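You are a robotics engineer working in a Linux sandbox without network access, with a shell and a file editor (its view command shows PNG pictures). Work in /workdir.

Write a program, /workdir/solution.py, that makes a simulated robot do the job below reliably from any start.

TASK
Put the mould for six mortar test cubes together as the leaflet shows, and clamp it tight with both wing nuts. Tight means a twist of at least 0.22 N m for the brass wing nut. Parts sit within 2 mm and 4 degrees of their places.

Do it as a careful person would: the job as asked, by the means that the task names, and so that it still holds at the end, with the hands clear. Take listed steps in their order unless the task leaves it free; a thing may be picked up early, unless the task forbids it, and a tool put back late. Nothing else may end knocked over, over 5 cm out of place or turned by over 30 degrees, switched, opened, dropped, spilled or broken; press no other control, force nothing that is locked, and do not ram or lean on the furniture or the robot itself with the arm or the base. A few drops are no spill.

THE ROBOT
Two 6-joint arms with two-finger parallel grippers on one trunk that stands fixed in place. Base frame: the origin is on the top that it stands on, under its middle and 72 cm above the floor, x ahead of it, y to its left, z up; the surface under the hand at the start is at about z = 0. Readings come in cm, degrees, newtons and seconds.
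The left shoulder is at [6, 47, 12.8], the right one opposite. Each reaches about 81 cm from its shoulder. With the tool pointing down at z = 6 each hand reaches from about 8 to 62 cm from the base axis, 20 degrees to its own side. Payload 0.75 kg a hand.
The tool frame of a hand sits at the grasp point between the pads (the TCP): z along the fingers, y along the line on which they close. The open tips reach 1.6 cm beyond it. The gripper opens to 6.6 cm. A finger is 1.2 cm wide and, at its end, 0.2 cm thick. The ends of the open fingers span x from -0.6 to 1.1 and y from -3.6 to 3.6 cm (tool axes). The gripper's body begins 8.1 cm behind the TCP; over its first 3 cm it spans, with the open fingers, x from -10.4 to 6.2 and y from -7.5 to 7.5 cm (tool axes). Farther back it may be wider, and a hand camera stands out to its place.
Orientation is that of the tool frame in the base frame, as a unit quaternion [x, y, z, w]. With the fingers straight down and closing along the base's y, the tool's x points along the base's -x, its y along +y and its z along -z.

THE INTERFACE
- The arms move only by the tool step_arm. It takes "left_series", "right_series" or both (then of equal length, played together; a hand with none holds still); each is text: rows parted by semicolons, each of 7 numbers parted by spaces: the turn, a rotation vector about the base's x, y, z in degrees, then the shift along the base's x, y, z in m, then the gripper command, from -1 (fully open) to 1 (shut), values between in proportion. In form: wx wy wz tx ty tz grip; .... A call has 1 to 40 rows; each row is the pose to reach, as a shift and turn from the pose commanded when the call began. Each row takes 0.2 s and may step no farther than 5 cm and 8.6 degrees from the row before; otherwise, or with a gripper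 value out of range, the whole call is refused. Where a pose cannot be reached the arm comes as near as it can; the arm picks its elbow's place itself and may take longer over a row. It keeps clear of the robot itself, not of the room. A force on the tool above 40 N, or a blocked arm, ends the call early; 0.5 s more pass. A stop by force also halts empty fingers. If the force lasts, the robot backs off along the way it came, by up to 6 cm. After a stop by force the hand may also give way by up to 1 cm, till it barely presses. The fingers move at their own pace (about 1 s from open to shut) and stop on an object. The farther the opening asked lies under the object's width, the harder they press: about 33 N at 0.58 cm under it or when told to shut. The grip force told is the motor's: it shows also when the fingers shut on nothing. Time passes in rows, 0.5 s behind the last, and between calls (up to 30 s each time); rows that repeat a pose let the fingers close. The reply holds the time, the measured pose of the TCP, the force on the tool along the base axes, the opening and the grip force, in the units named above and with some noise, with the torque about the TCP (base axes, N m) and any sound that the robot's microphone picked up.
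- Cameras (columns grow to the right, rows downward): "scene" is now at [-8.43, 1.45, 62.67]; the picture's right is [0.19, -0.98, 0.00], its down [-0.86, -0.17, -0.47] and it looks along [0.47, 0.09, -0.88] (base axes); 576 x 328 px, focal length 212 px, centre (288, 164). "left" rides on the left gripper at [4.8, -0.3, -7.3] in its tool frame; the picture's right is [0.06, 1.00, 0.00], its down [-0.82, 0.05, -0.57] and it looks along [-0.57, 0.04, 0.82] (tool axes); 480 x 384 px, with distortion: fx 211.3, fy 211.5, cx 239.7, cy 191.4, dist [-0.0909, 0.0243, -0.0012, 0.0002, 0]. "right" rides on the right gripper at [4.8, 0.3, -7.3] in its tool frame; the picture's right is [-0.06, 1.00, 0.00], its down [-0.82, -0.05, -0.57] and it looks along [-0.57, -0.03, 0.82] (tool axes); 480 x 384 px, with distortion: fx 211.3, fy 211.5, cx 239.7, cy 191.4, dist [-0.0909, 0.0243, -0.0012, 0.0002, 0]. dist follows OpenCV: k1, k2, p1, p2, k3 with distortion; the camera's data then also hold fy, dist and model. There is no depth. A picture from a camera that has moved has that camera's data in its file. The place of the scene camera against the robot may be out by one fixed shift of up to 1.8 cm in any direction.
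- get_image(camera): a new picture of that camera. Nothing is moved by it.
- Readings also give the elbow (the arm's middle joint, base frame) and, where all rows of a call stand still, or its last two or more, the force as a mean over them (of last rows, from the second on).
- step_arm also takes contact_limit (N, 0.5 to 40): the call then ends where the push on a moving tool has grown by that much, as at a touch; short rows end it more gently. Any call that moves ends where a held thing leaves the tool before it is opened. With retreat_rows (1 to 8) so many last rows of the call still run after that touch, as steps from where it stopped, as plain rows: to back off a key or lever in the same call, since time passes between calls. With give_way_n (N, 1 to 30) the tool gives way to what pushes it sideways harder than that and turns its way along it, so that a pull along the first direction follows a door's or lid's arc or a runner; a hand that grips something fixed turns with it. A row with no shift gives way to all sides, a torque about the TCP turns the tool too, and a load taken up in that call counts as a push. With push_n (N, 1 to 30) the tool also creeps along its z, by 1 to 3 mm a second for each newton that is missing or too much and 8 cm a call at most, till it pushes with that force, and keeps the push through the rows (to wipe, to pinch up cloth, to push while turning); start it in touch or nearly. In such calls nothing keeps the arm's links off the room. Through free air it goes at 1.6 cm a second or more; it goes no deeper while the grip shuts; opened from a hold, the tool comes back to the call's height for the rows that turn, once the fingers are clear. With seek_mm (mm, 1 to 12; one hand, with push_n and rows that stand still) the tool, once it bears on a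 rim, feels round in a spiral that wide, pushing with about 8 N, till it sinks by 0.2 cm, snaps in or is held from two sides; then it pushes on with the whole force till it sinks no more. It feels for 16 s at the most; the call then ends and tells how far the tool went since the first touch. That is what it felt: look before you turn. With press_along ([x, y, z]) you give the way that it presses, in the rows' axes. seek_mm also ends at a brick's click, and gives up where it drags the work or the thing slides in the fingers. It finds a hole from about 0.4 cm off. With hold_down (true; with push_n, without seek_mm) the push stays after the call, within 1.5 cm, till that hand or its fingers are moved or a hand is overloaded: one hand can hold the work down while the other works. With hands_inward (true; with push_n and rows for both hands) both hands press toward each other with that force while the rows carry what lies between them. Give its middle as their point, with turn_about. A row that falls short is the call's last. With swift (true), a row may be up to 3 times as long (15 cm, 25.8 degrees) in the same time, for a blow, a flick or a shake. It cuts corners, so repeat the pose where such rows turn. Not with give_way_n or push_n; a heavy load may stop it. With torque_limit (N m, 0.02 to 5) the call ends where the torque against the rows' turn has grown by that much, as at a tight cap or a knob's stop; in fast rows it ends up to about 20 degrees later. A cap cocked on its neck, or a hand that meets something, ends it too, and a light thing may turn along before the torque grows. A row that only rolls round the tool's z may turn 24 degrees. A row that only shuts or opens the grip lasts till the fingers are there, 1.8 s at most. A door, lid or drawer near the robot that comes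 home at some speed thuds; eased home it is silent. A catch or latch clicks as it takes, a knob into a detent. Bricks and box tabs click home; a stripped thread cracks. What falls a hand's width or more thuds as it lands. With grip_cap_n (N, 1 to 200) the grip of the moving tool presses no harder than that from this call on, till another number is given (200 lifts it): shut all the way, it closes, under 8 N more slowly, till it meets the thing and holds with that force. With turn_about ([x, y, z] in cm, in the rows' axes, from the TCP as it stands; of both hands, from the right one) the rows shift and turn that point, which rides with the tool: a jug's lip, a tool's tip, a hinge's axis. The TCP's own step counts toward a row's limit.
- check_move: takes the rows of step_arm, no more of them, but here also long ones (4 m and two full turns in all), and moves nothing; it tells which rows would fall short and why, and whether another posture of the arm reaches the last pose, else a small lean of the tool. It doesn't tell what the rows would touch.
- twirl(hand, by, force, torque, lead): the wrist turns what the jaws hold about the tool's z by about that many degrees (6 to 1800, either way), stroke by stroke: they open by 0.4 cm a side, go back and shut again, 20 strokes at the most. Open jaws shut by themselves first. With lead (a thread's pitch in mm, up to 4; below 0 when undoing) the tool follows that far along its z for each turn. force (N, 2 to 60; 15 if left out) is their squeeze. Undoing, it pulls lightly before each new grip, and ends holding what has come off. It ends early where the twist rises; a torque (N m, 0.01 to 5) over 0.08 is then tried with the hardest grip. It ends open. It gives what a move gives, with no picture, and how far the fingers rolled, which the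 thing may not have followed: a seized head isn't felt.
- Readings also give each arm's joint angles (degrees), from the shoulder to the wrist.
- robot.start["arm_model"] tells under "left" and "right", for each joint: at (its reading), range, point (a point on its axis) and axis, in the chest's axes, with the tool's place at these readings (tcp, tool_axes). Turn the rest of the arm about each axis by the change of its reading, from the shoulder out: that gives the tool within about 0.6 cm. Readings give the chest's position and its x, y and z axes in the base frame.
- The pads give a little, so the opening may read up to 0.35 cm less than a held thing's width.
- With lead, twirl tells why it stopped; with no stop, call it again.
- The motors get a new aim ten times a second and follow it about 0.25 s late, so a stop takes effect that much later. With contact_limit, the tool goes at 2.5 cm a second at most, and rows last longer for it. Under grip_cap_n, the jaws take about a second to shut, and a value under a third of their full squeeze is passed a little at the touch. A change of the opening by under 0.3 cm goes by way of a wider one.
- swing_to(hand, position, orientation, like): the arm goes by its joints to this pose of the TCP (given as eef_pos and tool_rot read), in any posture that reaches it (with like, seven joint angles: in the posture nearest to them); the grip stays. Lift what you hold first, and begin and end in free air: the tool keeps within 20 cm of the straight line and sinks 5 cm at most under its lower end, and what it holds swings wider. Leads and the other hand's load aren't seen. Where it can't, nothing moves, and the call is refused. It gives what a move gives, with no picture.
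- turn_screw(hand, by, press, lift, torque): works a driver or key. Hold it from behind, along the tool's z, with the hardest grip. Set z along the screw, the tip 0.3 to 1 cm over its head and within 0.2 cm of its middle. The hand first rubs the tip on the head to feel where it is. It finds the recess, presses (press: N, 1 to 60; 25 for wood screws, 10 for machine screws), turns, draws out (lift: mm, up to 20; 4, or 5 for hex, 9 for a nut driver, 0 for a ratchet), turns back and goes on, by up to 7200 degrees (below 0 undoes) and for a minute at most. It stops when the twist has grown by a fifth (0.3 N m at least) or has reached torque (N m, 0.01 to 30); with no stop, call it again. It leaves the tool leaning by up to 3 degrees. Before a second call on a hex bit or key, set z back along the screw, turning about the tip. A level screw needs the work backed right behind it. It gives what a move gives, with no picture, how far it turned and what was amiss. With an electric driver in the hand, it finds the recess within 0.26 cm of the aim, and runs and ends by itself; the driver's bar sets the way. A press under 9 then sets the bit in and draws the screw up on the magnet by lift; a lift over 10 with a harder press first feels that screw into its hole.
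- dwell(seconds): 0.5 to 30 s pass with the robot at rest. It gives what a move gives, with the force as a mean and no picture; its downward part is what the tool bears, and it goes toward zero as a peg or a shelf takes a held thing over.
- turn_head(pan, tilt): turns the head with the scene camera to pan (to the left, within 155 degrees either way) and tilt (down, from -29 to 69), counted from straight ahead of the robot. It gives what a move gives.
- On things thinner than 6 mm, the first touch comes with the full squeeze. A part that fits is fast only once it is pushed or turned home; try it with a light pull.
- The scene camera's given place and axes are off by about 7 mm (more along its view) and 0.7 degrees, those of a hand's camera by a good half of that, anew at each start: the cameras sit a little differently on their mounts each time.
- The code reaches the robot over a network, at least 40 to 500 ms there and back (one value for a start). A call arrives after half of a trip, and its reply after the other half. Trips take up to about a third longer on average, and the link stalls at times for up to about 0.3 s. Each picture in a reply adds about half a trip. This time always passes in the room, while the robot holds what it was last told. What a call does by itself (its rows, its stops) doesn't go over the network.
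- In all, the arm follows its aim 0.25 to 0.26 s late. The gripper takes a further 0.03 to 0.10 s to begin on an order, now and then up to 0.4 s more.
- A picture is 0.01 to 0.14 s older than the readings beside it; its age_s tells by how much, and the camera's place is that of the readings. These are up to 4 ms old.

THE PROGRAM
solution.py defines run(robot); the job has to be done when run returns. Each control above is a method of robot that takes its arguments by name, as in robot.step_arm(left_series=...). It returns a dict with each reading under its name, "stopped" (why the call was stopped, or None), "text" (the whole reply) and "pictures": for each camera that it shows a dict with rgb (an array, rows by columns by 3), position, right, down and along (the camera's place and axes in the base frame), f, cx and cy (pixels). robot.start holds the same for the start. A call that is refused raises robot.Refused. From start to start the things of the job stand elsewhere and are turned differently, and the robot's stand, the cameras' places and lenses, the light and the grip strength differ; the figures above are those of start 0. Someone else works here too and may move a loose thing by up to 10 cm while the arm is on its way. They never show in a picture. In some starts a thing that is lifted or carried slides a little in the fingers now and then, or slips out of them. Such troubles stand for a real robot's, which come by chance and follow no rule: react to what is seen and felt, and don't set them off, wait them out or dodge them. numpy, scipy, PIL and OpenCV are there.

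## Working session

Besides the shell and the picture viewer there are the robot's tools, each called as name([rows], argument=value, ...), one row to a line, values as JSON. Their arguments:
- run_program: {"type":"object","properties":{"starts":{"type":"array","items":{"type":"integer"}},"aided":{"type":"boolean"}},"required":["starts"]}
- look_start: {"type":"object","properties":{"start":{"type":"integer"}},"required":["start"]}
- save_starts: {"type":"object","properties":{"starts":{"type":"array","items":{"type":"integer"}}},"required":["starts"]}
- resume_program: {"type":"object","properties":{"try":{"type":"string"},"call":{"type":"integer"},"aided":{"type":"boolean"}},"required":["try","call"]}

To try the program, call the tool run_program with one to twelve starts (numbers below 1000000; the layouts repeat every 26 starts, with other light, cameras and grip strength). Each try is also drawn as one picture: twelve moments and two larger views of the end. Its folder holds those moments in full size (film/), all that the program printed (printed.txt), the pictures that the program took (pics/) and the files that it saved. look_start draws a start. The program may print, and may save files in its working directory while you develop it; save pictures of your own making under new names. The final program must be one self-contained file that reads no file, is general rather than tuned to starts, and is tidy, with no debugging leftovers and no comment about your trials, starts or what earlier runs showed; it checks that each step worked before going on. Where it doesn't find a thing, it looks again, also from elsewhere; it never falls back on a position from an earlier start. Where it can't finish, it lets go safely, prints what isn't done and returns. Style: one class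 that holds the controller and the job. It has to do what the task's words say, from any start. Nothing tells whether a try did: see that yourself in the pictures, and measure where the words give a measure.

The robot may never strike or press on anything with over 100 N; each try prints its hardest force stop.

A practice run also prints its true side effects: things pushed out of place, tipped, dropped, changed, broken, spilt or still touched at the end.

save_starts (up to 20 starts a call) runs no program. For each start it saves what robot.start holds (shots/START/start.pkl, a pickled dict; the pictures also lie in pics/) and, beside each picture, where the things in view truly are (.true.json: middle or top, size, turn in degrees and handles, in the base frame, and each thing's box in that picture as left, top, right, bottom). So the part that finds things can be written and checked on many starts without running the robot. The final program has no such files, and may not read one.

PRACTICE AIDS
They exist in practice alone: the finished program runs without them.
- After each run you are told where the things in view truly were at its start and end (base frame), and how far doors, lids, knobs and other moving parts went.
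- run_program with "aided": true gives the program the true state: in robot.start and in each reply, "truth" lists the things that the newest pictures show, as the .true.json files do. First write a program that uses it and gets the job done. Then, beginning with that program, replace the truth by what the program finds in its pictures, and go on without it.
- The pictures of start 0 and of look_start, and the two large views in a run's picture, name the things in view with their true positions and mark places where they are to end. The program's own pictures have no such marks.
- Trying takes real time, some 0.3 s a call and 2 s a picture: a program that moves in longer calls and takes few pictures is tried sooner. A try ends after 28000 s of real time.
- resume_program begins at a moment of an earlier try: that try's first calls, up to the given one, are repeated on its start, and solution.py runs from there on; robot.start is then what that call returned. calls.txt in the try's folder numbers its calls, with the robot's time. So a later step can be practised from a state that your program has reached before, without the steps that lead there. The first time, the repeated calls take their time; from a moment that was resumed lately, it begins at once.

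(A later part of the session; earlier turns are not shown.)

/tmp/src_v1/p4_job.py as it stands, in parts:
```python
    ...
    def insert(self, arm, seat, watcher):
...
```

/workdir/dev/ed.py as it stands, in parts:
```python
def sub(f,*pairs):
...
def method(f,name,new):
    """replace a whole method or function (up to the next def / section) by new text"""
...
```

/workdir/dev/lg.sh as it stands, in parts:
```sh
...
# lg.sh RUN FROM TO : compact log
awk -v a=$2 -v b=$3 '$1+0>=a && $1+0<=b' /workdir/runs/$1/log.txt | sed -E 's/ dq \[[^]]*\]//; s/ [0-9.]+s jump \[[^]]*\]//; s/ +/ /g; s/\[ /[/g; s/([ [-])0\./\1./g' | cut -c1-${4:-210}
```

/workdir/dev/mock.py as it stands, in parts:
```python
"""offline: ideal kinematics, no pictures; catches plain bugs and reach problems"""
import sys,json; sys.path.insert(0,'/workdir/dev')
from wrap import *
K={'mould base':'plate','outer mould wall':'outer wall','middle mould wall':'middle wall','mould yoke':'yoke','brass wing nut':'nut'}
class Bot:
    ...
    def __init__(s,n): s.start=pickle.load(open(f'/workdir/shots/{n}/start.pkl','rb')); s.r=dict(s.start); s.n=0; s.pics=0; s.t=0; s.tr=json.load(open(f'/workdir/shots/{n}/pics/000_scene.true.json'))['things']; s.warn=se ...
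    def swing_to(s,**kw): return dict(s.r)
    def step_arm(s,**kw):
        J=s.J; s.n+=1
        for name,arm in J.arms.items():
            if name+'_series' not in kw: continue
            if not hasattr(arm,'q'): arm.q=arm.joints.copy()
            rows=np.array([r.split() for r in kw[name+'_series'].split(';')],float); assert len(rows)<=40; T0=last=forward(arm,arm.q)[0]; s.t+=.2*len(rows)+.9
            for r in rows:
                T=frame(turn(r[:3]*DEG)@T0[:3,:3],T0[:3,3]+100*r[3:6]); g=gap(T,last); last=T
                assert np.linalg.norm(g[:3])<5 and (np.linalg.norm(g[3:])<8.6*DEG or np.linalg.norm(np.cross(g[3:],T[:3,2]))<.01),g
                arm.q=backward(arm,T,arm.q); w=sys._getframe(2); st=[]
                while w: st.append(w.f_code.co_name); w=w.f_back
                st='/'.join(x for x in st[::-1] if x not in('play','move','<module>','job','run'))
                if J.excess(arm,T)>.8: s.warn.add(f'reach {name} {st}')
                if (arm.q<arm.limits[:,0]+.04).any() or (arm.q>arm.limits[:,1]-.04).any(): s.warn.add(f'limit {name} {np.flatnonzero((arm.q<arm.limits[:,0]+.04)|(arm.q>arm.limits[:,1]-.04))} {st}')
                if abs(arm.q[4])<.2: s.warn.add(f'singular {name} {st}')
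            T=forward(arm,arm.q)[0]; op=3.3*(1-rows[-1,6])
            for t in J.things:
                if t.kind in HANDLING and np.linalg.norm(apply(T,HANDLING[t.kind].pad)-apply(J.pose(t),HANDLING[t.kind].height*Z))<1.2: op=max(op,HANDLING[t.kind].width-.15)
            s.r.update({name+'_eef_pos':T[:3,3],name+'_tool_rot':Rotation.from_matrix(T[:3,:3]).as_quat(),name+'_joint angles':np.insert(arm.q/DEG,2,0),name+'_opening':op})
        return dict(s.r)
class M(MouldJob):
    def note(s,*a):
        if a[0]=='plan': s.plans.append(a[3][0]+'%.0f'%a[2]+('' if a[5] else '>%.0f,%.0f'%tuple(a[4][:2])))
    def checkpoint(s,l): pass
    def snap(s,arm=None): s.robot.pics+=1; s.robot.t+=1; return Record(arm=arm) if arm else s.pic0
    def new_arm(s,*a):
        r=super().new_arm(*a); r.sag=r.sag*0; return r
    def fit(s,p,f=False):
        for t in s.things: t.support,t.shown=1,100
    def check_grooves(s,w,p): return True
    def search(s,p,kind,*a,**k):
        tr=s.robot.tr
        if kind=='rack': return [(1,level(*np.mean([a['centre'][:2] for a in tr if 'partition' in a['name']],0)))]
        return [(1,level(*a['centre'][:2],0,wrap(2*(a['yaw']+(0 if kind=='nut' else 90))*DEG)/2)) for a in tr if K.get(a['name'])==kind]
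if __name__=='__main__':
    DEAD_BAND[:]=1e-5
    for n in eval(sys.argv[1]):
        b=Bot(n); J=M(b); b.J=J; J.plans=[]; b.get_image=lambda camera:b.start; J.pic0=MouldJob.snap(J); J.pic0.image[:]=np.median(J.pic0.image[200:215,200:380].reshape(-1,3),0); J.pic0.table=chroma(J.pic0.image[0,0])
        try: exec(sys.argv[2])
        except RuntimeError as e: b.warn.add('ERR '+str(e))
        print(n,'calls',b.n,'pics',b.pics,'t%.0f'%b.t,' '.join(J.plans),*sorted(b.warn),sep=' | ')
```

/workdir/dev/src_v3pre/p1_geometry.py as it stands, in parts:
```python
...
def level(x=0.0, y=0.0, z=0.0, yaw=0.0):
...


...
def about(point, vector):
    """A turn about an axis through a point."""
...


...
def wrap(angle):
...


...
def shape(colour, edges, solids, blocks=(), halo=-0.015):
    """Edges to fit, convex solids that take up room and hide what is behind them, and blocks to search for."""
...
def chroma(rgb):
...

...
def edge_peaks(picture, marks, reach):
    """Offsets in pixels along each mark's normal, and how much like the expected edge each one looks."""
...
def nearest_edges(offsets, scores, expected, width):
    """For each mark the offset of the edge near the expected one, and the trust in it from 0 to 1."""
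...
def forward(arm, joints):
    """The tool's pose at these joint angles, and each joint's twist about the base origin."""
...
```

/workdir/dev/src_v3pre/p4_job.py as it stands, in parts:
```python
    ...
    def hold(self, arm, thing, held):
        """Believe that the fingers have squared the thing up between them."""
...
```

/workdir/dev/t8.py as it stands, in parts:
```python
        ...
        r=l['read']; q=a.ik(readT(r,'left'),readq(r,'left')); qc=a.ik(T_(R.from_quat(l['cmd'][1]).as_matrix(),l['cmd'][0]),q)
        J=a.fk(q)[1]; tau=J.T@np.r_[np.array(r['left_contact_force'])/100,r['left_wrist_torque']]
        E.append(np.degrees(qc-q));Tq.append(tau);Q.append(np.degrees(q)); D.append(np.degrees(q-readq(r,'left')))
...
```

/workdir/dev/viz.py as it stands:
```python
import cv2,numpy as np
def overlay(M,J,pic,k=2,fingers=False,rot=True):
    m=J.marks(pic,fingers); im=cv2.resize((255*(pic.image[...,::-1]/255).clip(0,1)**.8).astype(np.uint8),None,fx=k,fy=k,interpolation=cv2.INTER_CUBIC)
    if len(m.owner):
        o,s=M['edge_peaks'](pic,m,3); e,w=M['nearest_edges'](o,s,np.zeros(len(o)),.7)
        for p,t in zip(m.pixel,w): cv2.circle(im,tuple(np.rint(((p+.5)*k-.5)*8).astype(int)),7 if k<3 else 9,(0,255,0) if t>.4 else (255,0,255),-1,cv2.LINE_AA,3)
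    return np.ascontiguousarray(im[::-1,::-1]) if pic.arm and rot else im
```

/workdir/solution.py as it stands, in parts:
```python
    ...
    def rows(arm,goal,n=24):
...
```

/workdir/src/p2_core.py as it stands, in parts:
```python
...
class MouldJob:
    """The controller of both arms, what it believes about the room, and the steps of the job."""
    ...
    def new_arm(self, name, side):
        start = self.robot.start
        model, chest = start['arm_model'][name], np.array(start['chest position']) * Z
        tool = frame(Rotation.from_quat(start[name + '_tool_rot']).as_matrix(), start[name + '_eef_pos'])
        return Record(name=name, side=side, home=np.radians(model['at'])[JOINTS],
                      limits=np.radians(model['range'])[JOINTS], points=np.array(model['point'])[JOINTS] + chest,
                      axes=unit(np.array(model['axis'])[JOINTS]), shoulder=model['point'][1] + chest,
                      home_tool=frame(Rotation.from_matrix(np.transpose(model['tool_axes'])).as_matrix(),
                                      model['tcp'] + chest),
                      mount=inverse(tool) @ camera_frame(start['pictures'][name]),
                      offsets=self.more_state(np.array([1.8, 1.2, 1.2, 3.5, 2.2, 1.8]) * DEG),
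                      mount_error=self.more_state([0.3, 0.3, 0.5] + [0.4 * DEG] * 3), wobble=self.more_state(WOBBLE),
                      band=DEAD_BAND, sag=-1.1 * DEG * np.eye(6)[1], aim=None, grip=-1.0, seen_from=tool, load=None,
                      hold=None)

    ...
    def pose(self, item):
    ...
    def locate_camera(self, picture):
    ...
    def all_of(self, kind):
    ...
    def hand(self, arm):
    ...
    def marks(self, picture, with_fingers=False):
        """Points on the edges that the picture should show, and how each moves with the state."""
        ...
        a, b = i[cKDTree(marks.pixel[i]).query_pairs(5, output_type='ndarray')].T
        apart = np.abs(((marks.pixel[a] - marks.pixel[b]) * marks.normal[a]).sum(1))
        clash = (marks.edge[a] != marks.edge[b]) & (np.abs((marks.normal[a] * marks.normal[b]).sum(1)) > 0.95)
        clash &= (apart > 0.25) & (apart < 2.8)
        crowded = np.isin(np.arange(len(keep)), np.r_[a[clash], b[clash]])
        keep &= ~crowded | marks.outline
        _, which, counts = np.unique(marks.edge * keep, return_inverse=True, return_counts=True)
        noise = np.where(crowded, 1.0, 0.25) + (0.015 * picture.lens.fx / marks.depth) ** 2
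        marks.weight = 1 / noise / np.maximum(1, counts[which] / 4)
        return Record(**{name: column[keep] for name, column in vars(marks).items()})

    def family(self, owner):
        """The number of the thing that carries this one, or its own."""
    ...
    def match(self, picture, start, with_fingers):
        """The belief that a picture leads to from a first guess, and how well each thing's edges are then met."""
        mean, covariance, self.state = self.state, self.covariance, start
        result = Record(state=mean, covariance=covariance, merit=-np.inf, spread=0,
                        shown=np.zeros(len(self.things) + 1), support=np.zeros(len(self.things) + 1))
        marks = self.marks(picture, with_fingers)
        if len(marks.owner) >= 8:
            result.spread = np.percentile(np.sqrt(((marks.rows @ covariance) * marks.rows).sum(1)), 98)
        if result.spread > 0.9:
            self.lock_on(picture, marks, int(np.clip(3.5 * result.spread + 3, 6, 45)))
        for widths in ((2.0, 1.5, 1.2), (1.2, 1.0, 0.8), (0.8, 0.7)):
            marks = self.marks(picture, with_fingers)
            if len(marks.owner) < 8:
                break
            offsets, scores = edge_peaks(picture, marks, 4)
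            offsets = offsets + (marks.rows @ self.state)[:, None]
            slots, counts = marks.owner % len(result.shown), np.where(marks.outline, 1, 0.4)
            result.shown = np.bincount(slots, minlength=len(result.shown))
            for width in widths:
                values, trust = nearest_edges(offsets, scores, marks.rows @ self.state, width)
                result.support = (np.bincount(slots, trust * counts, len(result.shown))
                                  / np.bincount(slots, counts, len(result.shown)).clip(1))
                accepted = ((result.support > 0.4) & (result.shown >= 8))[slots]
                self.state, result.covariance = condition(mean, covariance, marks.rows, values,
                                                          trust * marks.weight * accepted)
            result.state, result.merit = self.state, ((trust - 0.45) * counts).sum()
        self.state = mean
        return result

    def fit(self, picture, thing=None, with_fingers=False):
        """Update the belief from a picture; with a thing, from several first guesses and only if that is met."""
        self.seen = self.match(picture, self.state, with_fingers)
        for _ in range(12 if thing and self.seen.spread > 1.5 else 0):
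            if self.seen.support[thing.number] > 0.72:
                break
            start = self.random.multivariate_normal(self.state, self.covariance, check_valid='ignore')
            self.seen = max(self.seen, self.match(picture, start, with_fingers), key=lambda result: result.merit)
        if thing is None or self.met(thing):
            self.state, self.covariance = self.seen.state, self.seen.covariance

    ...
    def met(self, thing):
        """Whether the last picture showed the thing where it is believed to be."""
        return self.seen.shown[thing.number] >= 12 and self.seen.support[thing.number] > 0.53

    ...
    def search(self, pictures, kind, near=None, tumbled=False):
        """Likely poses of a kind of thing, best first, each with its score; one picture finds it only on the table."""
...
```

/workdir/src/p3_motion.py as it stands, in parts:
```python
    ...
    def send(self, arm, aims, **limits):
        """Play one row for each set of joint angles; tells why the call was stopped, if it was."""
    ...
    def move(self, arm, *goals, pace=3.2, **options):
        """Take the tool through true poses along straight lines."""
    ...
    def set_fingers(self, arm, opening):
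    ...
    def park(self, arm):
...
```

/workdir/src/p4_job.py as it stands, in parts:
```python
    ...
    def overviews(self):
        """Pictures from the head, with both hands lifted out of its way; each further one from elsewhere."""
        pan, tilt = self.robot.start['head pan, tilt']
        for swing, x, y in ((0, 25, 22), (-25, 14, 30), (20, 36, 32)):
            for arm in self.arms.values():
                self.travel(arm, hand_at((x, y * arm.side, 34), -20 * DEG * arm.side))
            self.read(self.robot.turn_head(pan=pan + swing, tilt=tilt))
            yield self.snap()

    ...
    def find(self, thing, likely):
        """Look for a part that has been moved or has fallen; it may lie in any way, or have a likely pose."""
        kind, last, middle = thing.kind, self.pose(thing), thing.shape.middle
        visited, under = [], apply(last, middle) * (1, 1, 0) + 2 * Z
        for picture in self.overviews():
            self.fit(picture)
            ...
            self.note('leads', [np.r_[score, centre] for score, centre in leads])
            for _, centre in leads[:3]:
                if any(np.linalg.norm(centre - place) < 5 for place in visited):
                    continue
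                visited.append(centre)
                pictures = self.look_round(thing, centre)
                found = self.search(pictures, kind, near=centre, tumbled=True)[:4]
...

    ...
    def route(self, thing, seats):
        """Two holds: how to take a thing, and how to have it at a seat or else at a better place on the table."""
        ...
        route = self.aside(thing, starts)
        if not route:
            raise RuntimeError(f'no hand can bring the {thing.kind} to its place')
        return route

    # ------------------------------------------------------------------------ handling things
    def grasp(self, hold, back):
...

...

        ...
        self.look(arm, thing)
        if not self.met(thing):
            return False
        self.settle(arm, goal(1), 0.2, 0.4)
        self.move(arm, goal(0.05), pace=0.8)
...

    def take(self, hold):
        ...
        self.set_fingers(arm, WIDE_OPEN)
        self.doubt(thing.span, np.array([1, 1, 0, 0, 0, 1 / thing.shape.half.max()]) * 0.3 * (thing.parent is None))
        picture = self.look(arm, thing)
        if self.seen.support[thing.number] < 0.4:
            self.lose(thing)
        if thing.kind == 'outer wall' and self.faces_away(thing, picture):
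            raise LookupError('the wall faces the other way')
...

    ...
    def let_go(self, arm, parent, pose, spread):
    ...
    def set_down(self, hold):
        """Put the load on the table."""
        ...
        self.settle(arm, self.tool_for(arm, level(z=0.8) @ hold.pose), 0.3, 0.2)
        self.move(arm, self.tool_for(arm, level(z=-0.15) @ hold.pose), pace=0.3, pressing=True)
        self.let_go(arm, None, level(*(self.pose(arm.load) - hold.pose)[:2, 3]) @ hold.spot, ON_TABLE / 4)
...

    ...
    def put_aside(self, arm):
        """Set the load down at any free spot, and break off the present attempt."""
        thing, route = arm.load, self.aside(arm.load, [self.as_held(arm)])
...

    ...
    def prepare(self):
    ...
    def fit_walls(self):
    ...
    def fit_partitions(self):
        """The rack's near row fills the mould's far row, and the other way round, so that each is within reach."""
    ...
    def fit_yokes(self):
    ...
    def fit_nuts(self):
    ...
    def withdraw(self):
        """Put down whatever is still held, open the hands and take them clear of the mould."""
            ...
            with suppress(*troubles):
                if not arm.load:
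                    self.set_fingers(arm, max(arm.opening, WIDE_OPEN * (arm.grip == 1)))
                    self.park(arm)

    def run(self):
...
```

```bash
cd /workdir; cat > /tmp/e3.py <<'E'
from ed import *
method('p2','doubt','''
    def doubt(self, span, spread, axes=np.eye(3)):
        root = np.kron(np.eye(2), axes) * spread
        self.covariance[span, span] += root @ root.T
''')
sub('p4',"""        self.doubt(thing.span, np.array([1, 1, 0, 0, 0, 1 / thing.shape.half.max()]) * 0.3 * (thing.parent is None))
""","""        if thing.parent is None:
            self.doubt(thing.span, np.array([0.3, 0.3, 0, 0, 0, 0.3 / thing.shape.half.max()]), thing.pivot[:3, :3].T)
""",
"""            for _, centre in leads[:3]:
                if any(np.linalg.norm(centre - place) < 5 for place in visited):
                    continue
""","""            fresh = (centre for _, centre in leads if all(np.linalg.norm(centre - place) > 5 for place in visited))
            for centre in islice(fresh, 3):
""",
"""                if not arm.load:
                    self.set_fingers(arm, max(arm.opening, WIDE_OPEN * (arm.grip == 1)))
                    self.park(arm)
""","""                if not arm.load:
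                    self.set_fingers(arm, WIDE_OPEN)
                    self.park(arm)
""",
"""        if not route:
            raise RuntimeError(f'there is no room to put the {thing.kind} down')
        self.set_down(route[1])
""","""        self.set_down(route[1] if route else Record(arm=arm, pose=thing.rested, spot=thing.rested))
""",
'''"""Set the load down at any free spot, and break''','''"""Set the load down at a free spot, or else where it was taken, and break''')
E
PYTHONPATH=dev python3 /tmp/e3.py
cat > dev/wrap.py <<'E'
"""dev-only: builds the program from src/, adds logging, overlays, checkpoints"""
import os
os.environ['OMP_NUM_THREADS']=os.environ['OPENBLAS_NUM_THREADS']='1'
import sys,pickle,time,glob,traceback,copy
sys.path.insert(0,'/workdir/dev')
SRC=''.join(open(f).read() for f in sorted(glob.glob('/workdir/src/p*.py')))
exec(compile(SRC,'built.py','exec'))
from viz import overlay
cv2.setNumThreads(1)
np.set_printoptions(precision=2,suppress=True,linewidth=250,floatmode='fixed')
D6=np.repeat([1,DEG],3)
ALL={**SHAPES,'f1':FINGERS[1],'f-1':FINGERS[-1],'gripper':GRIPPER,'trunk':TRUNK}; IDS={id(v):k for k,v in ALL.items()}
class P(pickle.Pickler):
    def persistent_id(s,o):
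        if id(o) in IDS: return IDS[id(o)]
        if isinstance(o,np.ndarray) and o.dtype==np.float32 and o.ndim==3: return 'image'
class U(pickle.Unpickler):
    def persistent_load(s,k): return ALL.get(k)
def save(o,f): P(open(f,'wb')).dump(o)
def unsave(f): return U(open(f,'rb')).load()
class Proxy:
    def __init__(s,r): s.r=r; s.n=0; s.start=r.start; s.Refused=r.Refused; s.last=None; s.truth=r.start.get('truth')
    def __getattr__(s,k):
        def f(**kw):
            s.n+=1; o=getattr(s.r,k)(**kw); s.last=o; s.truth=o.get('truth') or s.truth; return o
        return f
def upgrade(s):
    for t in s.things:
        t.shape=SHAPES[t.kind]; t.__dict__.setdefault('rested',None)
    for a in s.arms.values(): a.__dict__.setdefault('hold',None)
class Dev(MouldJob):
    SKIP=('robot','log','reply','drops')
    drops=()
    def __init__(s,robot,resume=None):
        open('built.py','w').write(SRC); os.makedirs('ov',exist_ok=True); s.log=open('log.txt','w',buffering=1); p=Proxy(robot)
        if resume:
            d=unsave(resume); d=d[0] if isinstance(d,tuple) else d; p.n=d.pop('calls'); s.__dict__.update(d); s.robot=p; s.reply=robot.start; upgrade(s)
            p.start=dict(p.start); p.start['head pan, tilt']=getattr(s,'head',None) or p.start['head pan, tilt']
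        else: super().__init__(p); s.head=robot.start['head pan, tilt']
    def note(s,*a): print(s.robot.n,'t%.0f'%s.reply.get('clock',0),*[('%.2f'%x if isinstance(x,float) else str(np.array(x)).replace('\n','') if isinstance(x,list) else x) for x in a],file=s.log)
    def dump(s): return dict({k:v for k,v in s.__dict__.items() if k not in s.SKIP and not callable(v)},calls=s.robot.n)
    def checkpoint(s,label):
        s.send(s.left,[s.left.aim]*2)
        save(s.dump(),f'{label}.pkl'); s.note('CHECKPOINT',label)
    def play(s,arm,path,**k):
        if arm.load and path and s.drops and s.drops[0][0]==arm.load.kind and not k.get('pressing'):
            # dev only: open the fingers after some cm of path, as a stand-in for a slip
            pts=np.array([forward(arm,q)[0][:3,3] for q in [arm.joints]+path]); d=np.cumsum(np.linalg.norm(np.diff(pts,axis=0),axis=1))
            if d[-1]>=s.drops[0][1]:
                n=int(np.searchsorted(d,s.drops[0][1]))+1; how=s.drops.pop(0); super().play(arm,path[:n]); s.note('INDUCED DROP',how,s.pose(arm)[:3,3])
                t=arm.load; arm.load=None
                if len(how)>2: s.move(arm,level(*how[2][:3])@about(s.pose(t)[:3,3],np.radians(how[2][3:]))@s.pose(arm))
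                s.set_fingers(arm,min(6.6,arm.hold.grip.width+.8)); s.send(arm,[arm.aim]*3); s.set_fingers(arm,0); s.lose(t)
            s.drops[0][1]-=d[-1]
        o=super().play(arm,path,**k)
        if path:
            r=s.reply; s.note(' mv',arm.name[0],len(path),'P' if k.get('pressing') else '','at',s.pose(arm)[:3,3],'err',gap(forward(arm,arm.joints)[0],forward(arm,path[-1])[0])/D6,'dq',(arm.joints-path[-1])/DEG,'F',r[arm.name+'_contact_force'],o or '')
        return o
    def read(s,reply):
        super().read(reply)
        if hasattr(s,'things') and reply.get('text') and any(w in reply['text'] for w in('sound','short','heard','thud','click')): s.note('TEXT',[l for l in reply['text'].split('\n') if any(w in l for w in('sound','short','heard','thud','click'))].__repr__()[:400])
    def lose(s,t):
        s.note('LOST',t.kind,t.number,s.pose(t)[:3,3],[f.name for f in traceback.extract_stack()[-6:-1]],s.reply.get('stopped')); print(s.robot.n,'lost',t.kind,traceback.extract_stack()[-2].name); super().lose(t)
    def snap(s,arm=None):
        p=super().snap(arm); p.name=arm.name if arm else 'scene'; p.n=s.robot.n; p.rgb=cv2.imencode('.png',s.robot.last['pictures'][p.name]['rgb'])[1]; return p
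    def sup(s): return ' '.join('%s%d:%.0f/%d'%(t.kind[:2],t.number,100*s.seen.support[t.number],s.seen.shown[t.number]) for t in s.things if s.seen.shown[t.number]>=12)
    def fit(s,pic,thing=None,with_fingers=False):
        if getattr(s,'choosing',0): return super().fit(pic,thing,with_fingers)
        t0=time.process_time(); T0=s.locate_camera(pic)[0]
        save((s.dump(),pic,thing,with_fingers,s.robot.truth),f'ov/{pic.n:04d}.pkl')
        super().fit(pic,thing,with_fingers)
        held=[f'{a.name[0]}-held {s.state[a.load.span]/D6}' for a in s.arms.values() if a.load]
        s.note(' see',pic.name[0],'%.1fs'%(time.process_time()-t0),'jump',gap(s.locate_camera(pic)[0],T0)/D6,s.sup(),*held,'NOTMET' if thing and not s.met(thing) else '')
        cv2.imwrite(f'ov/{pic.n:04d}.jpg',overlay(globals(),s,pic,2,with_fingers),[1,88])
    def choose(s,pics,thing,parent,poses,spread):
        save((s.dump(),pics,thing,(parent,poses,spread),s.robot.truth),f'ov/{pics[-1].n:04d}c.pkl'); t0=time.process_time()
        s.choosing=1; super().choose(pics,thing,parent,poses,spread); s.choosing=0
        s.note(' chose','%.1fs'%(time.process_time()-t0),s.sup())
        for pic in pics: cv2.imwrite(f'ov/{pic.n:04d}.jpg',overlay(globals(),s,pic,2),[1,88])
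def go(robot,fn,resume=None,drops=()):
    J=Dev(robot,resume); J.drops=[list(d) for d in drops]
    try: fn(J)
    except Exception: print(" < ".join(f.name for f in traceback.extract_tb(sys.exc_info()[2])[::-1]),repr(sys.exc_info()[1])); J.note('EXC',traceback.format_exc())
    print('end call',J.robot.n,'t%.0f'%J.reply['clock'],'cpu%.0f'%time.process_time())
def load(path):
    """offline: the job as it was just before a picture was fitted (or pictures chosen from)"""
    o=unsave(path); J=MouldJob.__new__(MouldJob); J.__dict__.update(o[0]); J.note=print; J.truth=o[-1]; upgrade(J); pic=o[1]
    if isinstance(pic,dict):
        pic=Record(**pic); pic.arm=J.arms.get(pic.arm); pic.error=J.scene_error; pic.subject=None; pic.name=pic.arm.name if pic.arm else 'scene'
        pic.hands=[part for each in J.arms.values() if each is not pic.arm for part in J.hand(each)]
    for p in pic if isinstance(pic,list) else [pic]: p.image=cv2.GaussianBlur(cv2.imdecode(p.rgb,1).astype(np.float32),(0,0),0.6)
    return (J,pic)+tuple(o[2:-1])
E
sed -i 's/if pic.arm and rot/if pic.name!="scene" and rot/' dev/viz.py
cat > /tmp/t.py <<'E'
import sys; sys.path.insert(0,'/workdir/dev')
from wrap import *
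for f,kind in (('1/ov/0007','plate'),('17/ov/0007','plate'),('9/ov/0131','partition'),('10/ov/0273','partition'),('13/ov/0130','partition'),('15/ov/0477','nut')):
    J,pic,fing=load(f'/workdir/runs/021_start{f}.pkl')
    tip=J.pose(pic.arm)[:3,3]
    t=min(J.all_of(kind),key=lambda t:np.linalg.norm((J.pose(t)[:3,3]-tip)*(1,1,0)))
    if kind=='nut': J.doubt(t.span,np.array([.2,.2,0,0,0,.15]))
    t0=time.process_time(); r=J.match(pic,J.state,fing); J.fit(pic,t,fing)
    print(f,'single %.2f'%r.support[t.number],'multi %.2f'%J.seen.support[t.number],J.seen.shown[t.number],'spread %.1f'%r.spread,'%.1fs'%(time.process_time()-t0))
    cv2.imwrite(f'/tmp/o_{f.split("/")[0]}.jpg',overlay(globals(),J,pic,2,fing))
E
python3 /tmp/t.py
```

```text
1/ov/0007 single 0.06 multi 0.83 172 spread 34.6 1.9s
17/ov/0007 single 0.53 multi 0.87 168 spread 36.8 2.1s
9/ov/0131 single 0.58 multi 0.58 91 spread 1.1 1.0s
10/ov/0273 single 0.53 multi 0.53 90 spread 1.2 1.1s
13/ov/0130 single 0.45 multi 0.45 95 spread 1.1 1.0s
15/ov/0477 single 0.89 multi 0.89 63 spread 6.3 0.8s
```

```bash
cd /workdir; python3 - <<'E'
import cv2,numpy as np
ims=[cv2.imread(f'/tmp/o_{n}.jpg') for n in (9,10,13)]
cv2.imwrite('pics/b.png',np.hstack([i[100:700,230:730] for i in ims]))
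E
```

```text
(no output)
```

View /workdir/pics/b.png

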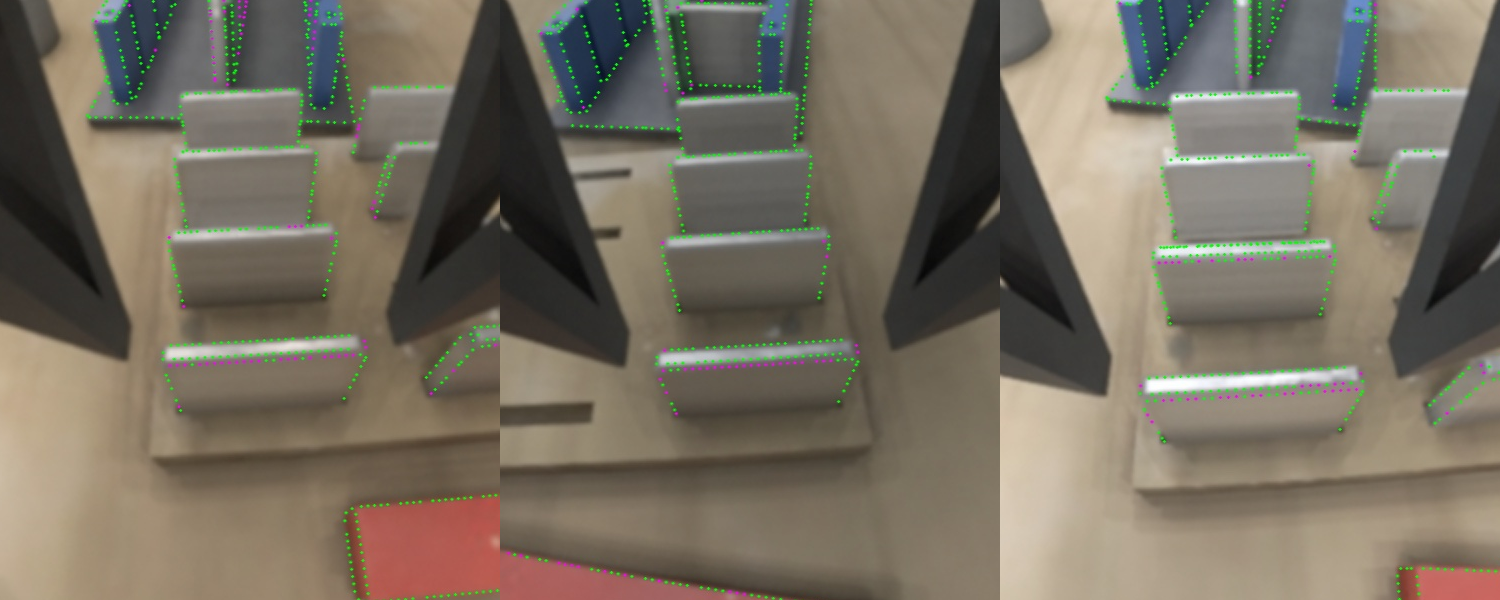

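```bash
cd /workdir; cat > dev/t14.py <<'E'
import sys,re; sys.path.insert(0,'/workdir/dev')
from wrap import *
rs=np.random.default_rng(1); out=[]
def stats(J,pic,t):
    m=J.marks(pic); i=m.owner==t.number
    if i.sum()<8: return None
    o,s=edge_peaks(pic,m,4); r=[i.sum()]
    for w in (np.full(len(o),.7),np.hypot(.7,.035*211/m.depth)):
        tr=nearest_edges(o,s,np.zeros(len(o)),w[:,None])[1]
        r+=[tr[i&m.outline].sum(),(i&m.outline).sum(),tr[i&~m.outline].sum(),(i&~m.outline).sum()]
    return r
for run in sys.argv[1].split(','):
    d=f'/workdir/runs/021_start{run}'; L=open(d+'/log.txt').read().split('\n')
    sees=[(k,int(l.split()[0])) for k,l in enumerate(L) if ' see ' in l]
    for k,l in enumerate(L):
        if not re.search(r't\d+ grip ',l) or rs.random()<.4: continue
        kind=re.search(r'grip ([a-z ]+?) \d',l).group(1); j=max(i for i,(kk,n) in enumerate(sees) if kk<k)
        for ph in (-2,-1,0,2,4):
            if j+ph>=len(sees): continue
            J,pic,f=load(f'{d}/ov/{sees[j+ph][1]:04d}.pkl')
            if not pic.arm: continue
            tip=J.pose(pic.arm)[:3,3]; t=min(J.all_of(kind),key=lambda t:np.linalg.norm((J.pose(t)[:3,3]-tip)*(1,1,.2)))
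            st,cv=J.state.copy(),J.covariance.copy(); J.fit(pic); a=stats(J,pic,t)
            if a: out.append((kind,ph,1,a))
            if ph in(-2,-1,2):
                J.state,J.covariance=st,cv; ang=rs.uniform(0,7); sh=rs.uniform(.8,2.5)
                t.rest=t.rest@level(sh*np.cos(ang),sh*np.sin(ang),0,rs.normal()*.2); J.fit(pic); a=stats(J,pic,t)
                if a: out.append((kind,ph,0,a))
pickle.dump(out,open(f'/tmp/sup{sys.argv[2]}.pkl','wb'))
E
python3 dev/t14.py 2,6,9,10 a & python3 dev/t14.py 7,13,15,3,12 b; wait; cat > /tmp/s.py <<'E'
import pickle,numpy as np
np.set_printoptions(precision=2,suppress=True,linewidth=200,floatmode='fixed')
o=pickle.load(open('/tmp/supa.pkl','rb'))+pickle.load(open('/tmp/supb.pkl','rb'))
for kind in('partition','wall','yoke','nut'):
  for ph in(-2,-1,0,2,4):
    for good in(1,0):
        a=np.array([x[3] for x in o if kind in x[0] and x[1]==ph and x[2]==good],float)
        if not len(a): continue
        r=[]
        for off,w in((1,.4),(5,.4),(5,.1)):
            s=(a[:,off]+w*a[:,off+2])/(a[:,off+1]+w*a[:,off+3]); r.append(np.percentile(s,[0,10,50] if good else [50,90,100]))
        print(kind,ph,'good' if good else ' bad',len(a),'n%d'%a[:,0].min(),*r)
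E
python3 /tmp/s.py
```

```text
partition -2 good 27 n34 [0.47 0.52 0.69] [0.61 0.64 0.73] [0.53 0.63 0.76]
partition -2  bad 27 n35 [0.23 0.34 0.39] [0.30 0.41 0.44] [0.30 0.40 0.43]
partition -1 good 27 n91 [0.47 0.64 0.75] [0.64 0.71 0.79] [0.62 0.74 0.78]
partition -1  bad 27 n76 [0.21 0.29 0.33] [0.28 0.37 0.40] [0.27 0.36 0.42]
partition 0 good 27 n102 [0.72 0.72 0.79] [0.76 0.78 0.83] [0.75 0.78 0.83]
partition 2 good 27 n111 [0.51 0.75 0.80] [0.58 0.79 0.82] [0.58 0.79 0.82]
partition 2  bad 27 n85 [0.19 0.34 0.64] [0.26 0.42 0.68] [0.27 0.43 0.71]
partition 4 good 27 n96 [0.66 0.74 0.81] [0.74 0.79 0.84] [0.70 0.79 0.85]
wall -2 good 15 n119 [0.88 0.88 0.89] [0.88 0.89 0.90] [0.88 0.89 0.90]
wall -2  bad 15 n108 [0.67 0.79 0.90] [0.68 0.80 0.90] [0.71 0.81 0.90]
wall -1 good 15 n130 [0.88 0.88 0.89] [0.88 0.89 0.90] [0.88 0.89 0.90]
wall -1  bad 15 n100 [0.05 0.07 0.09] [0.07 0.09 0.12] [0.07 0.09 0.10]
wall 0 good 15 n131 [0.87 0.88 0.89] [0.88 0.89 0.90] [0.88 0.89 0.90]
wall 2 good 15 n126 [0.84 0.87 0.89] [0.86 0.89 0.89] [0.85 0.89 0.89]
wall 2  bad 15 n55 [0.10 0.17 0.18] [0.16 0.25 0.27] [0.15 0.26 0.28]
wall 4 good 15 n121 [0.86 0.87 0.89] [0.87 0.88 0.90] [0.87 0.88 0.90]
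yoke -2 good 7 n111 [0.89 0.89 0.90] [0.89 0.90 0.90] [0.89 0.90 0.90]
yoke -2  bad 7 n102 [0.05 0.72 0.80] [0.06 0.73 0.80] [0.05 0.73 0.81]
yoke -1 good 7 n122 [0.89 0.89 0.90] [0.89 0.90 0.90] [0.89 0.90 0.90]
yoke -1  bad 7 n104 [0.08 0.10 0.11] [0.11 0.14 0.15] [0.11 0.13 0.15]
yoke 0 good 7 n123 [0.89 0.89 0.90] [0.89 0.89 0.90] [0.89 0.89 0.90]
yoke 2 good 7 n101 [0.89 0.89 0.89] [0.89 0.89 0.90] [0.89 0.89 0.90]
yoke 2  bad 7 n81 [0.09 0.18 0.19] [0.19 0.29 0.30] [0.19 0.29 0.30]
yoke 4 good 7 n109 [0.84 0.85 0.88] [0.85 0.86 0.89] [0.85 0.86 0.89]
nut -2 good 3 n63 [0.86 0.86 0.88] [0.86 0.87 0.88] [0.88 0.88 0.89]
nut -2  bad 3 n64 [0.00 0.18 0.22] [0.00 0.21 0.26] [0.01 0.20 0.25]
nut -1 good 3 n73 [0.84 0.85 0.86] [0.86 0.86 0.87] [0.88 0.88 0.89]
nut -1  bad 3 n76 [0.15 0.19 0.19] [0.22 0.24 0.24] [0.24 0.25 0.26]
nut 0 good 3 n80 [0.82 0.83 0.85] [0.85 0.85 0.87] [0.87 0.87 0.88]
nut 2 good 3 n75 [0.80 0.80 0.83] [0.82 0.83 0.85] [0.86 0.86 0.87]
nut 2  bad 3 n34 [0.04 0.10 0.12] [0.06 0.17 0.20] [0.05 0.17 0.20]
nut 4 good 3 n75 [0.83 0.83 0.84] [0.86 0.86 0.87] [0.87 0.87 0.88]
```

```bash
cd /workdir; python3 - <<'E'
s=open('dev/t14.py').read()
a=s.index("    o,s=edge_peaks"); b=s.index("for run in")
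s=s[:a]+'''    o,s=edge_peaks(pic,m,4); tr=nearest_edges(o,s,np.zeros(len(o)),np.hypot(.7,.035*211/m.depth)[:,None])[1]
    _,w,c=np.unique(m.edge,return_inverse=True,return_counts=True)
    return tr[i],m.outline[i],c[w][i]
'''+s[b:]
s=s.replace("t.rest=t.rest@level(sh*np.cos(ang),sh*np.sin(ang),0,rs.normal()*.2)","t.rest=t.rest@(level(sh*np.cos(ang),sh*np.sin(ang),0,rs.normal()*.2) if kind in('nut','partition') else level(*np.eye(3)[np.argmax(t.shape.half)]*rs.choice([-1,1])*rs.uniform(1.5,7)))").replace("for ph in (-2,-1,0,2,4)","for ph in (-2,-1,2)").replace("rs.random()<.4","rs.random()<.4*(kind0(l)=='p')").replace("def stats","kind0=lambda l:l.split()[3][0]\ndef stats")
open('dev/t14.py','w').write(s)
E
python3 dev/t14.py 2,6,9,10 a & python3 dev/t14.py 7,13,15,3,12 b; wait; cat > /tmp/s.py <<'E'
import pickle,numpy as np
np.set_printoptions(precision=2,suppress=True,linewidth=200,floatmode='fixed')
o=pickle.load(open('/tmp/supa.pkl','rb'))+pickle.load(open('/tmp/supb.pkl','rb'))
for kind in('partition','wall','yoke','nut'):
  for ph in(-2,-1,2):
    for good in(1,0):
        a=[x[3] for x in o if kind in x[0] and x[1]==ph and x[2]==good]
        if not len(a): continue
        r=[]
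        for f in(lambda ol,c:np.where(ol,1,.4),lambda ol,c:np.where(ol,1,.4)/np.maximum(1,c/4),lambda ol,c:1/np.maximum(1,c/4)):
            s=[np.average(tr,weights=f(ol,c)) for tr,ol,c in a]; r.append(np.percentile(s,[0,10,50] if good else [50,80,100]))
        print(kind,ph,'good' if good else ' bad',len(a),*r)
E
python3 /tmp/s.py
```

```text
partition -2 good 32 [0.64 0.67 0.74] [0.56 0.61 0.69] [0.54 0.59 0.68]
partition -2  bad 32 [0.26 0.41 0.51] [0.22 0.33 0.42] [0.23 0.35 0.43]
partition -1 good 32 [0.65 0.70 0.79] [0.58 0.66 0.75] [0.57 0.67 0.76]
partition -1  bad 32 [0.28 0.35 0.43] [0.27 0.32 0.42] [0.28 0.34 0.41]
partition 2 good 32 [0.58 0.79 0.83] [0.62 0.71 0.78] [0.61 0.73 0.79]
partition 2  bad 32 [0.29 0.42 0.65] [0.28 0.39 0.51] [0.29 0.38 0.56]
wall -2 good 27 [0.88 0.89 0.90] [0.86 0.87 0.89] [0.87 0.87 0.89]
wall -2  bad 27 [0.74 0.76 0.82] [0.57 0.62 0.66] [0.52 0.60 0.63]
wall -1 good 27 [0.88 0.89 0.90] [0.88 0.88 0.90] [0.88 0.88 0.90]
wall -1  bad 27 [0.72 0.77 0.80] [0.53 0.57 0.67] [0.49 0.53 0.61]
wall 2 good 27 [0.79 0.88 0.89] [0.83 0.89 0.89] [0.83 0.89 0.89]
wall 2  bad 27 [0.73 0.77 0.80] [0.57 0.62 0.80] [0.54 0.58 0.79]
yoke -2 good 12 [0.87 0.89 0.90] [0.88 0.89 0.90] [0.88 0.89 0.90]
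yoke -2  bad 12 [0.65 0.70 0.82] [0.38 0.41 0.73] [0.35 0.38 0.73]
yoke -1 good 12 [0.85 0.89 0.90] [0.87 0.89 0.90] [0.87 0.89 0.90]
yoke -1  bad 12 [0.59 0.72 0.77] [0.37 0.54 0.61] [0.34 0.48 0.55]
yoke 2 good 12 [0.84 0.87 0.89] [0.86 0.88 0.89] [0.86 0.88 0.89]
yoke 2  bad 12 [0.64 0.73 0.75] [0.45 0.57 0.61] [0.42 0.52 0.57]
nut -2 good 8 [0.86 0.86 0.89] [0.85 0.85 0.88] [0.81 0.82 0.87]
nut -2  bad 8 [0.10 0.14 0.20] [0.09 0.14 0.19] [0.08 0.13 0.17]
nut -1 good 8 [0.86 0.87 0.88] [0.85 0.86 0.87] [0.82 0.84 0.86]
nut -1  bad 8 [0.11 0.30 0.30] [0.12 0.27 0.31] [0.12 0.28 0.29]
nut 2 good 8 [0.82 0.84 0.86] [0.82 0.84 0.86] [0.77 0.80 0.84]
nut 2  bad 8 [0.10 0.25 0.31] [0.12 0.26 0.31] [0.13 0.26 0.29]
```

```bash
cd /workdir; cat > /tmp/e4.py <<'E'
from ed import *
sub('p2',"""        marks.weight = 1 / noise / np.maximum(1, counts[which] / 4)
""","""        marks.weight = 1 / noise / np.maximum(1, counts[which] / 4)
        marks.say = np.where(marks.outline, 1, 0.4) / np.maximum(1, counts[which] / 4)
        marks.blur = (0.035 * picture.lens.fx / marks.depth)[:, None]
""",
"""            slots, counts = marks.owner % len(result.shown), np.where(marks.outline, 1, 0.4)
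            result.shown = np.bincount(slots, minlength=len(result.shown))
            for width in widths:
                values, trust = nearest_edges(offsets, scores, marks.rows @ self.state, width)
                result.support = (np.bincount(slots, trust * counts, len(result.shown))
                                  / np.bincount(slots, counts, len(result.shown)).clip(1))
""","""            slots, count = marks.owner % len(result.shown), len(result.shown)
            result.shown = np.bincount(slots, minlength=count)
            for width in widths:
                values, trust = nearest_edges(offsets, scores, marks.rows @ self.state, width)
                near = nearest_edges(offsets, scores, marks.rows @ self.state, np.hypot(width, marks.blur))[1]
                result.support = np.bincount(slots, near * marks.say, count) / np.bincount(slots, marks.say, count).clip(1)
""",
"((trust - 0.45) * counts).sum()","((trust - 0.45) * marks.say).sum()",
"self.seen.support[thing.number] > 0.72:","self.seen.support[thing.number] > 0.76:",
"return self.seen.shown[thing.number] >= 12 and self.seen.support[thing.number] > 0.53",
"enough = 0.49 if thing.shape.colour in ('shiny', 'grey') else 0.68\n        return self.seen.shown[thing.number] >= 12 and self.seen.support[thing.number] > enough")
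sub('p4',"""        if self.seen.support[thing.number] < 0.4:
            self.lose(thing)
""","""        if not self.met(thing):
            self.lose(thing)
""")
s=open('/workdir/dev/mock.py').read()
a=s.index("            for t in J.things:\n                if t.kind in HANDLING"); b=s.index("            s.r.update")
s=s[:a]+"            if rows[-1,6]==1 and getattr(J,'want',None): op=J.want-.15\n"+s[b:]
a=s.index("class M("); b=s.index("if __name__")
s=s[:a]+'''class M(MouldJob):
    def note(s,*a):
        if a[0]=='plan': s.plans.append(a[2][0]+'%.0f'%a[3]+('*' if a[5] else '')+('/'+a[6][0] if a[6]!=a[2] else '')+('%+.0f'%a[7] if abs(a[7]-a[3])>1 else '')+('*' if a[9] and a[6]!=a[2] else '')+('' if a[10] else '>%.0f,%.0f'%tuple(a[11][:2])))
    def checkpoint(s,l): pass
    def snap(s,arm=None): s.robot.pics+=1; s.robot.t+=1; return Record(arm=arm) if arm else s.pic0
    def new_arm(s,*a):
        r=super().new_arm(*a); r.sag=r.sag*0; return r
    def fit(s,*a,**k): s.seen=Record(support=np.ones(40),shown=np.full(40,100))
    def faces_away(s,w,p): return False
    def grasp(s,hold,back): s.want=hold.grip.width; return super().grasp(hold,back)
    def lose(s,t): raise RuntimeError('lost '+t.kind+sys._getframe(1).f_code.co_name)
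    def search(s,p,kind,*a,**k):
        tr=s.robot.tr
        if kind=='rack': return [(1,level(*np.mean([a['centre'][:2] for a in tr if 'partition' in a['name']],0)))]
        return [(1,level(*a['centre'][:2],0,wrap(2*(a['yaw']+(0 if kind=='nut' else 90))*DEG)/2)) for a in tr if K.get(a['name'])==kind]
def make(n):
    DEAD_BAND[:]=1e-5
    b=Bot(n); J=M(b); b.J=J; J.plans=[]; b.get_image=lambda camera:b.start; J.pic0=MouldJob.snap(J); J.pic0.image[:]=np.median(J.pic0.image[200:215,200:380].reshape(-1,3),0); J.pic0.table=chroma(J.pic0.image[0,0])
    return b,J
if __name__=='__main__':
    for n in eval(sys.argv[1]):
        b,J=make(n); t0=time.process_time()
        try: exec(sys.argv[2])
        except RuntimeError as e: b.warn.add('ERR '+str(e))
        print(n,'c%d'%b.n,'t%.0f'%b.t,'cpu%.0f'%(time.process_time()-t0),' '.join(J.plans),*sorted(b.warn),sep=' | ')
'''
s=s.replace("    def swing_to(s,**kw): return dict(s.r)\n","    def swing_to(s,**kw): return dict(s.r)\n    turn_head=swing_to\n")
open('/workdir/dev/mock.py','w').write(s)
E
PYTHONPATH=dev python3 /tmp/e4.py; cat > /tmp/m.py <<'E'
J.screw_down=lambda hold,seat: J.let_go(hold.arm,J.plate,seat,SEATED)
J.prepare(); J.fit_walls(); J.fit_partitions(); J.fit_yokes(); J.fit_nuts(); J.withdraw()
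E
python3 dev/mock.py 'range(0,26,2)' "$(cat /tmp/m.py)" > /tmp/ma 2>&1 & python3 dev/mock.py 'range(1,26,2)' "$(cat /tmp/m.py)" > /tmp/mb 2>&1; wait; cat /tmp/ma /tmp/mb | cut -c1-330
```

```text
0 | c311 | t1056 | cpu39 | l0 l0 l0 r0 r9 r24 l21 r0 r0 r15 l30 r0 r0>14,0 l0 l0 l15>14,-0 r0
2 | c311 | t1058 | cpu38 | l0 l0 l15 r0 r0 r12 r27 r0 r0 r6 r21 r0 r0>16,0 l0 l0 l0>18,0 r0
4 | c298 | t1023 | cpu36 | l0 l0 l0 r0 r15 l24 l12 r0 r12 r27 l24 r0 r0>12,-14 l20 l0 l0
6 | c296 | t1006 | cpu33 | l0 l0 l0 r3 r18 l24 l12 r0 r12 r24 l24 r0 r0>14,0 l0 l0 l0
8 | c314 | t1068 | cpu38 | l0 l0 l0 r0 r3 r18 l21 r0 r0 r12 r27 r0 r0>12,0 l0 l0 l0>12,-0 r0
10 | c311 | t1059 | cpu37 | l0 l0 l15 r0 r0 r9 r24 r0 r0 r6 r18 r0 r0>16,0 l0 l0 l0>18,-0 r0
12 | c315 | t1073 | cpu38 | l0 l0 l0 r0 r0 r6 r18 r0 r0 r0 r12 r0 r0>12,-6 l0 l0 l0>12,0 r0
14 | c310 | t1054 | cpu32 | l0 l0 l5 r0 r0 r15 r27 r0 r0 r6 r21 r0 r0>16,0 l0 l0 l0>16,0 r0
16 | c311 | t1052 | cpu29 | l0 l0 l0 r0 r3 r18 l21 r0 r0 r12 r27 r0 r10>36,2 l0 l0 l0>36,0 r0
18 | c312 | t1059 | cpu28 | l0 l0 l0 r0 r0 r3 r18 r0 r0 r0 r15 r0 r0>38,-2 l10 l0 l0>12,2 r0
20 | c311 | t1056 | cpu43 | l0 l0 l0 r0 r0 r6 r21 r0 r0 r0 r12 r0 r0>12,0 l0 l0 l0>12,0 r0
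22 | c327 | t1106 | cpu46 | l0 l0 l10 r0 r0 r12 r27 r0 r0 r6 r18 r0 r0>16,0 l0 l10>18,0 l0 l0>18,-0 r0
24 | c309 | t1051 | cpu40 | l0 l0 l0 r6 r21 l24 l12 r0 r12 r27 l24 r0 r0>12,0 l0 l0 l5*>14,0 r0 | reach right prepare/survey/overviews/travel
1 | c309 | t1042 | cpu36 | l0 l0 l0 r0 r0 r0 r12 r0 r0 r0 r6 r0 r0>34,0 l0 l0 l0>34,0 r0 | reach left prepare/survey/overviews/travel
3 | c312 | t1060 | cpu41 | l0 l0 l0 r0 r0 r6 r21 r0 r0 r0 r12 r0 r0>12,-4 l0 l0 l0>12,-0 r0 | reach left prepare/survey/overviews/travel
5 | c311 | t1062 | cpu37 | l0 l0 l10 r0 r0 r12 r24 r0 r0 r6 r21 r0 r0>14,0 l0 l0 l0>16,0 r0 | reach left prepare/survey/overviews/travel
7 | c312 | t1061 | cpu39 | l0 l0 l10 r0 r0 r12 r27 r0 r0 r6 r21 r0 r0>16,0 l0 l0 l0>18,0 r0
9 | c327 | t1104 | cpu42 | l0 l0 l0 r0 r0 r0 r12 r0 r0 r0 r9 r0 r0>34,0 l0 l10>34,-0 l0 l0>34,0 r0
11 | c296 | t1009 | cpu31 | l0 l0 l0 r12 r27 l24 l12 r3 r18 r33 l24 r0 r0>16,0 l0 l0 l0
13 | c312 | t1062 | cpu37 | l0 l0 l0 r0 r0 r0 r15 r0 r0 r0 r15 r0 r0>38,-2 l10 l0 l0>36,0 r0
15 | c298 | t1023 | cpu30 | l0 l0 l0 r12 l18 l6 l0 r6 r21 l15 l3 r0 r10>12,10 l0 l0 l0 | reach right prepare/survey/overviews/travel
17 | c297 | t1021 | cpu24 | l0 l0 l0 r0 r15 l24 l12 r0 r12 r27 l24 r0 r0>12,-14 l20 l0 l0
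19 | c310 | t1049 | cpu24 | l0 l0 l0 r0 r0 r12 l21 r0 r0 r3 r18 r0 r10>36,2 l0 l0 l0>36,0 r0
21 | c312 | t1062 | cpu37 | l0 l0 l10 r0 r0 r9 r24 r0 r0 r0 r15 r0 r0>12,-6 l0 l0 l0>18,0 r0 | reach left prepare/survey/overviews/travel
23 | c311 | t1062 | cpu40 | l0 l0 l10 r0 r0 r6 r21 r0 r0 r0 r15 r0 r0>12,-6 l0 l0 l0>16,0 r0
25 | c311 | t1057 | cpu41 | l0 l0 l0 r0 r0 r12 r24 r0 r0 r0 r15 r0 r0>12,0 l0 l0 l0>14,0 r0 | reach left prepare/survey/overviews/travel
```

```bash
cd /workdir; cat > solution.py <<'E'
import sys; sys.path.insert(0,'/workdir/dev')
from wrap import *
def run(robot): go(robot,lambda J:J.run())
E
```

```text
(no output)
```

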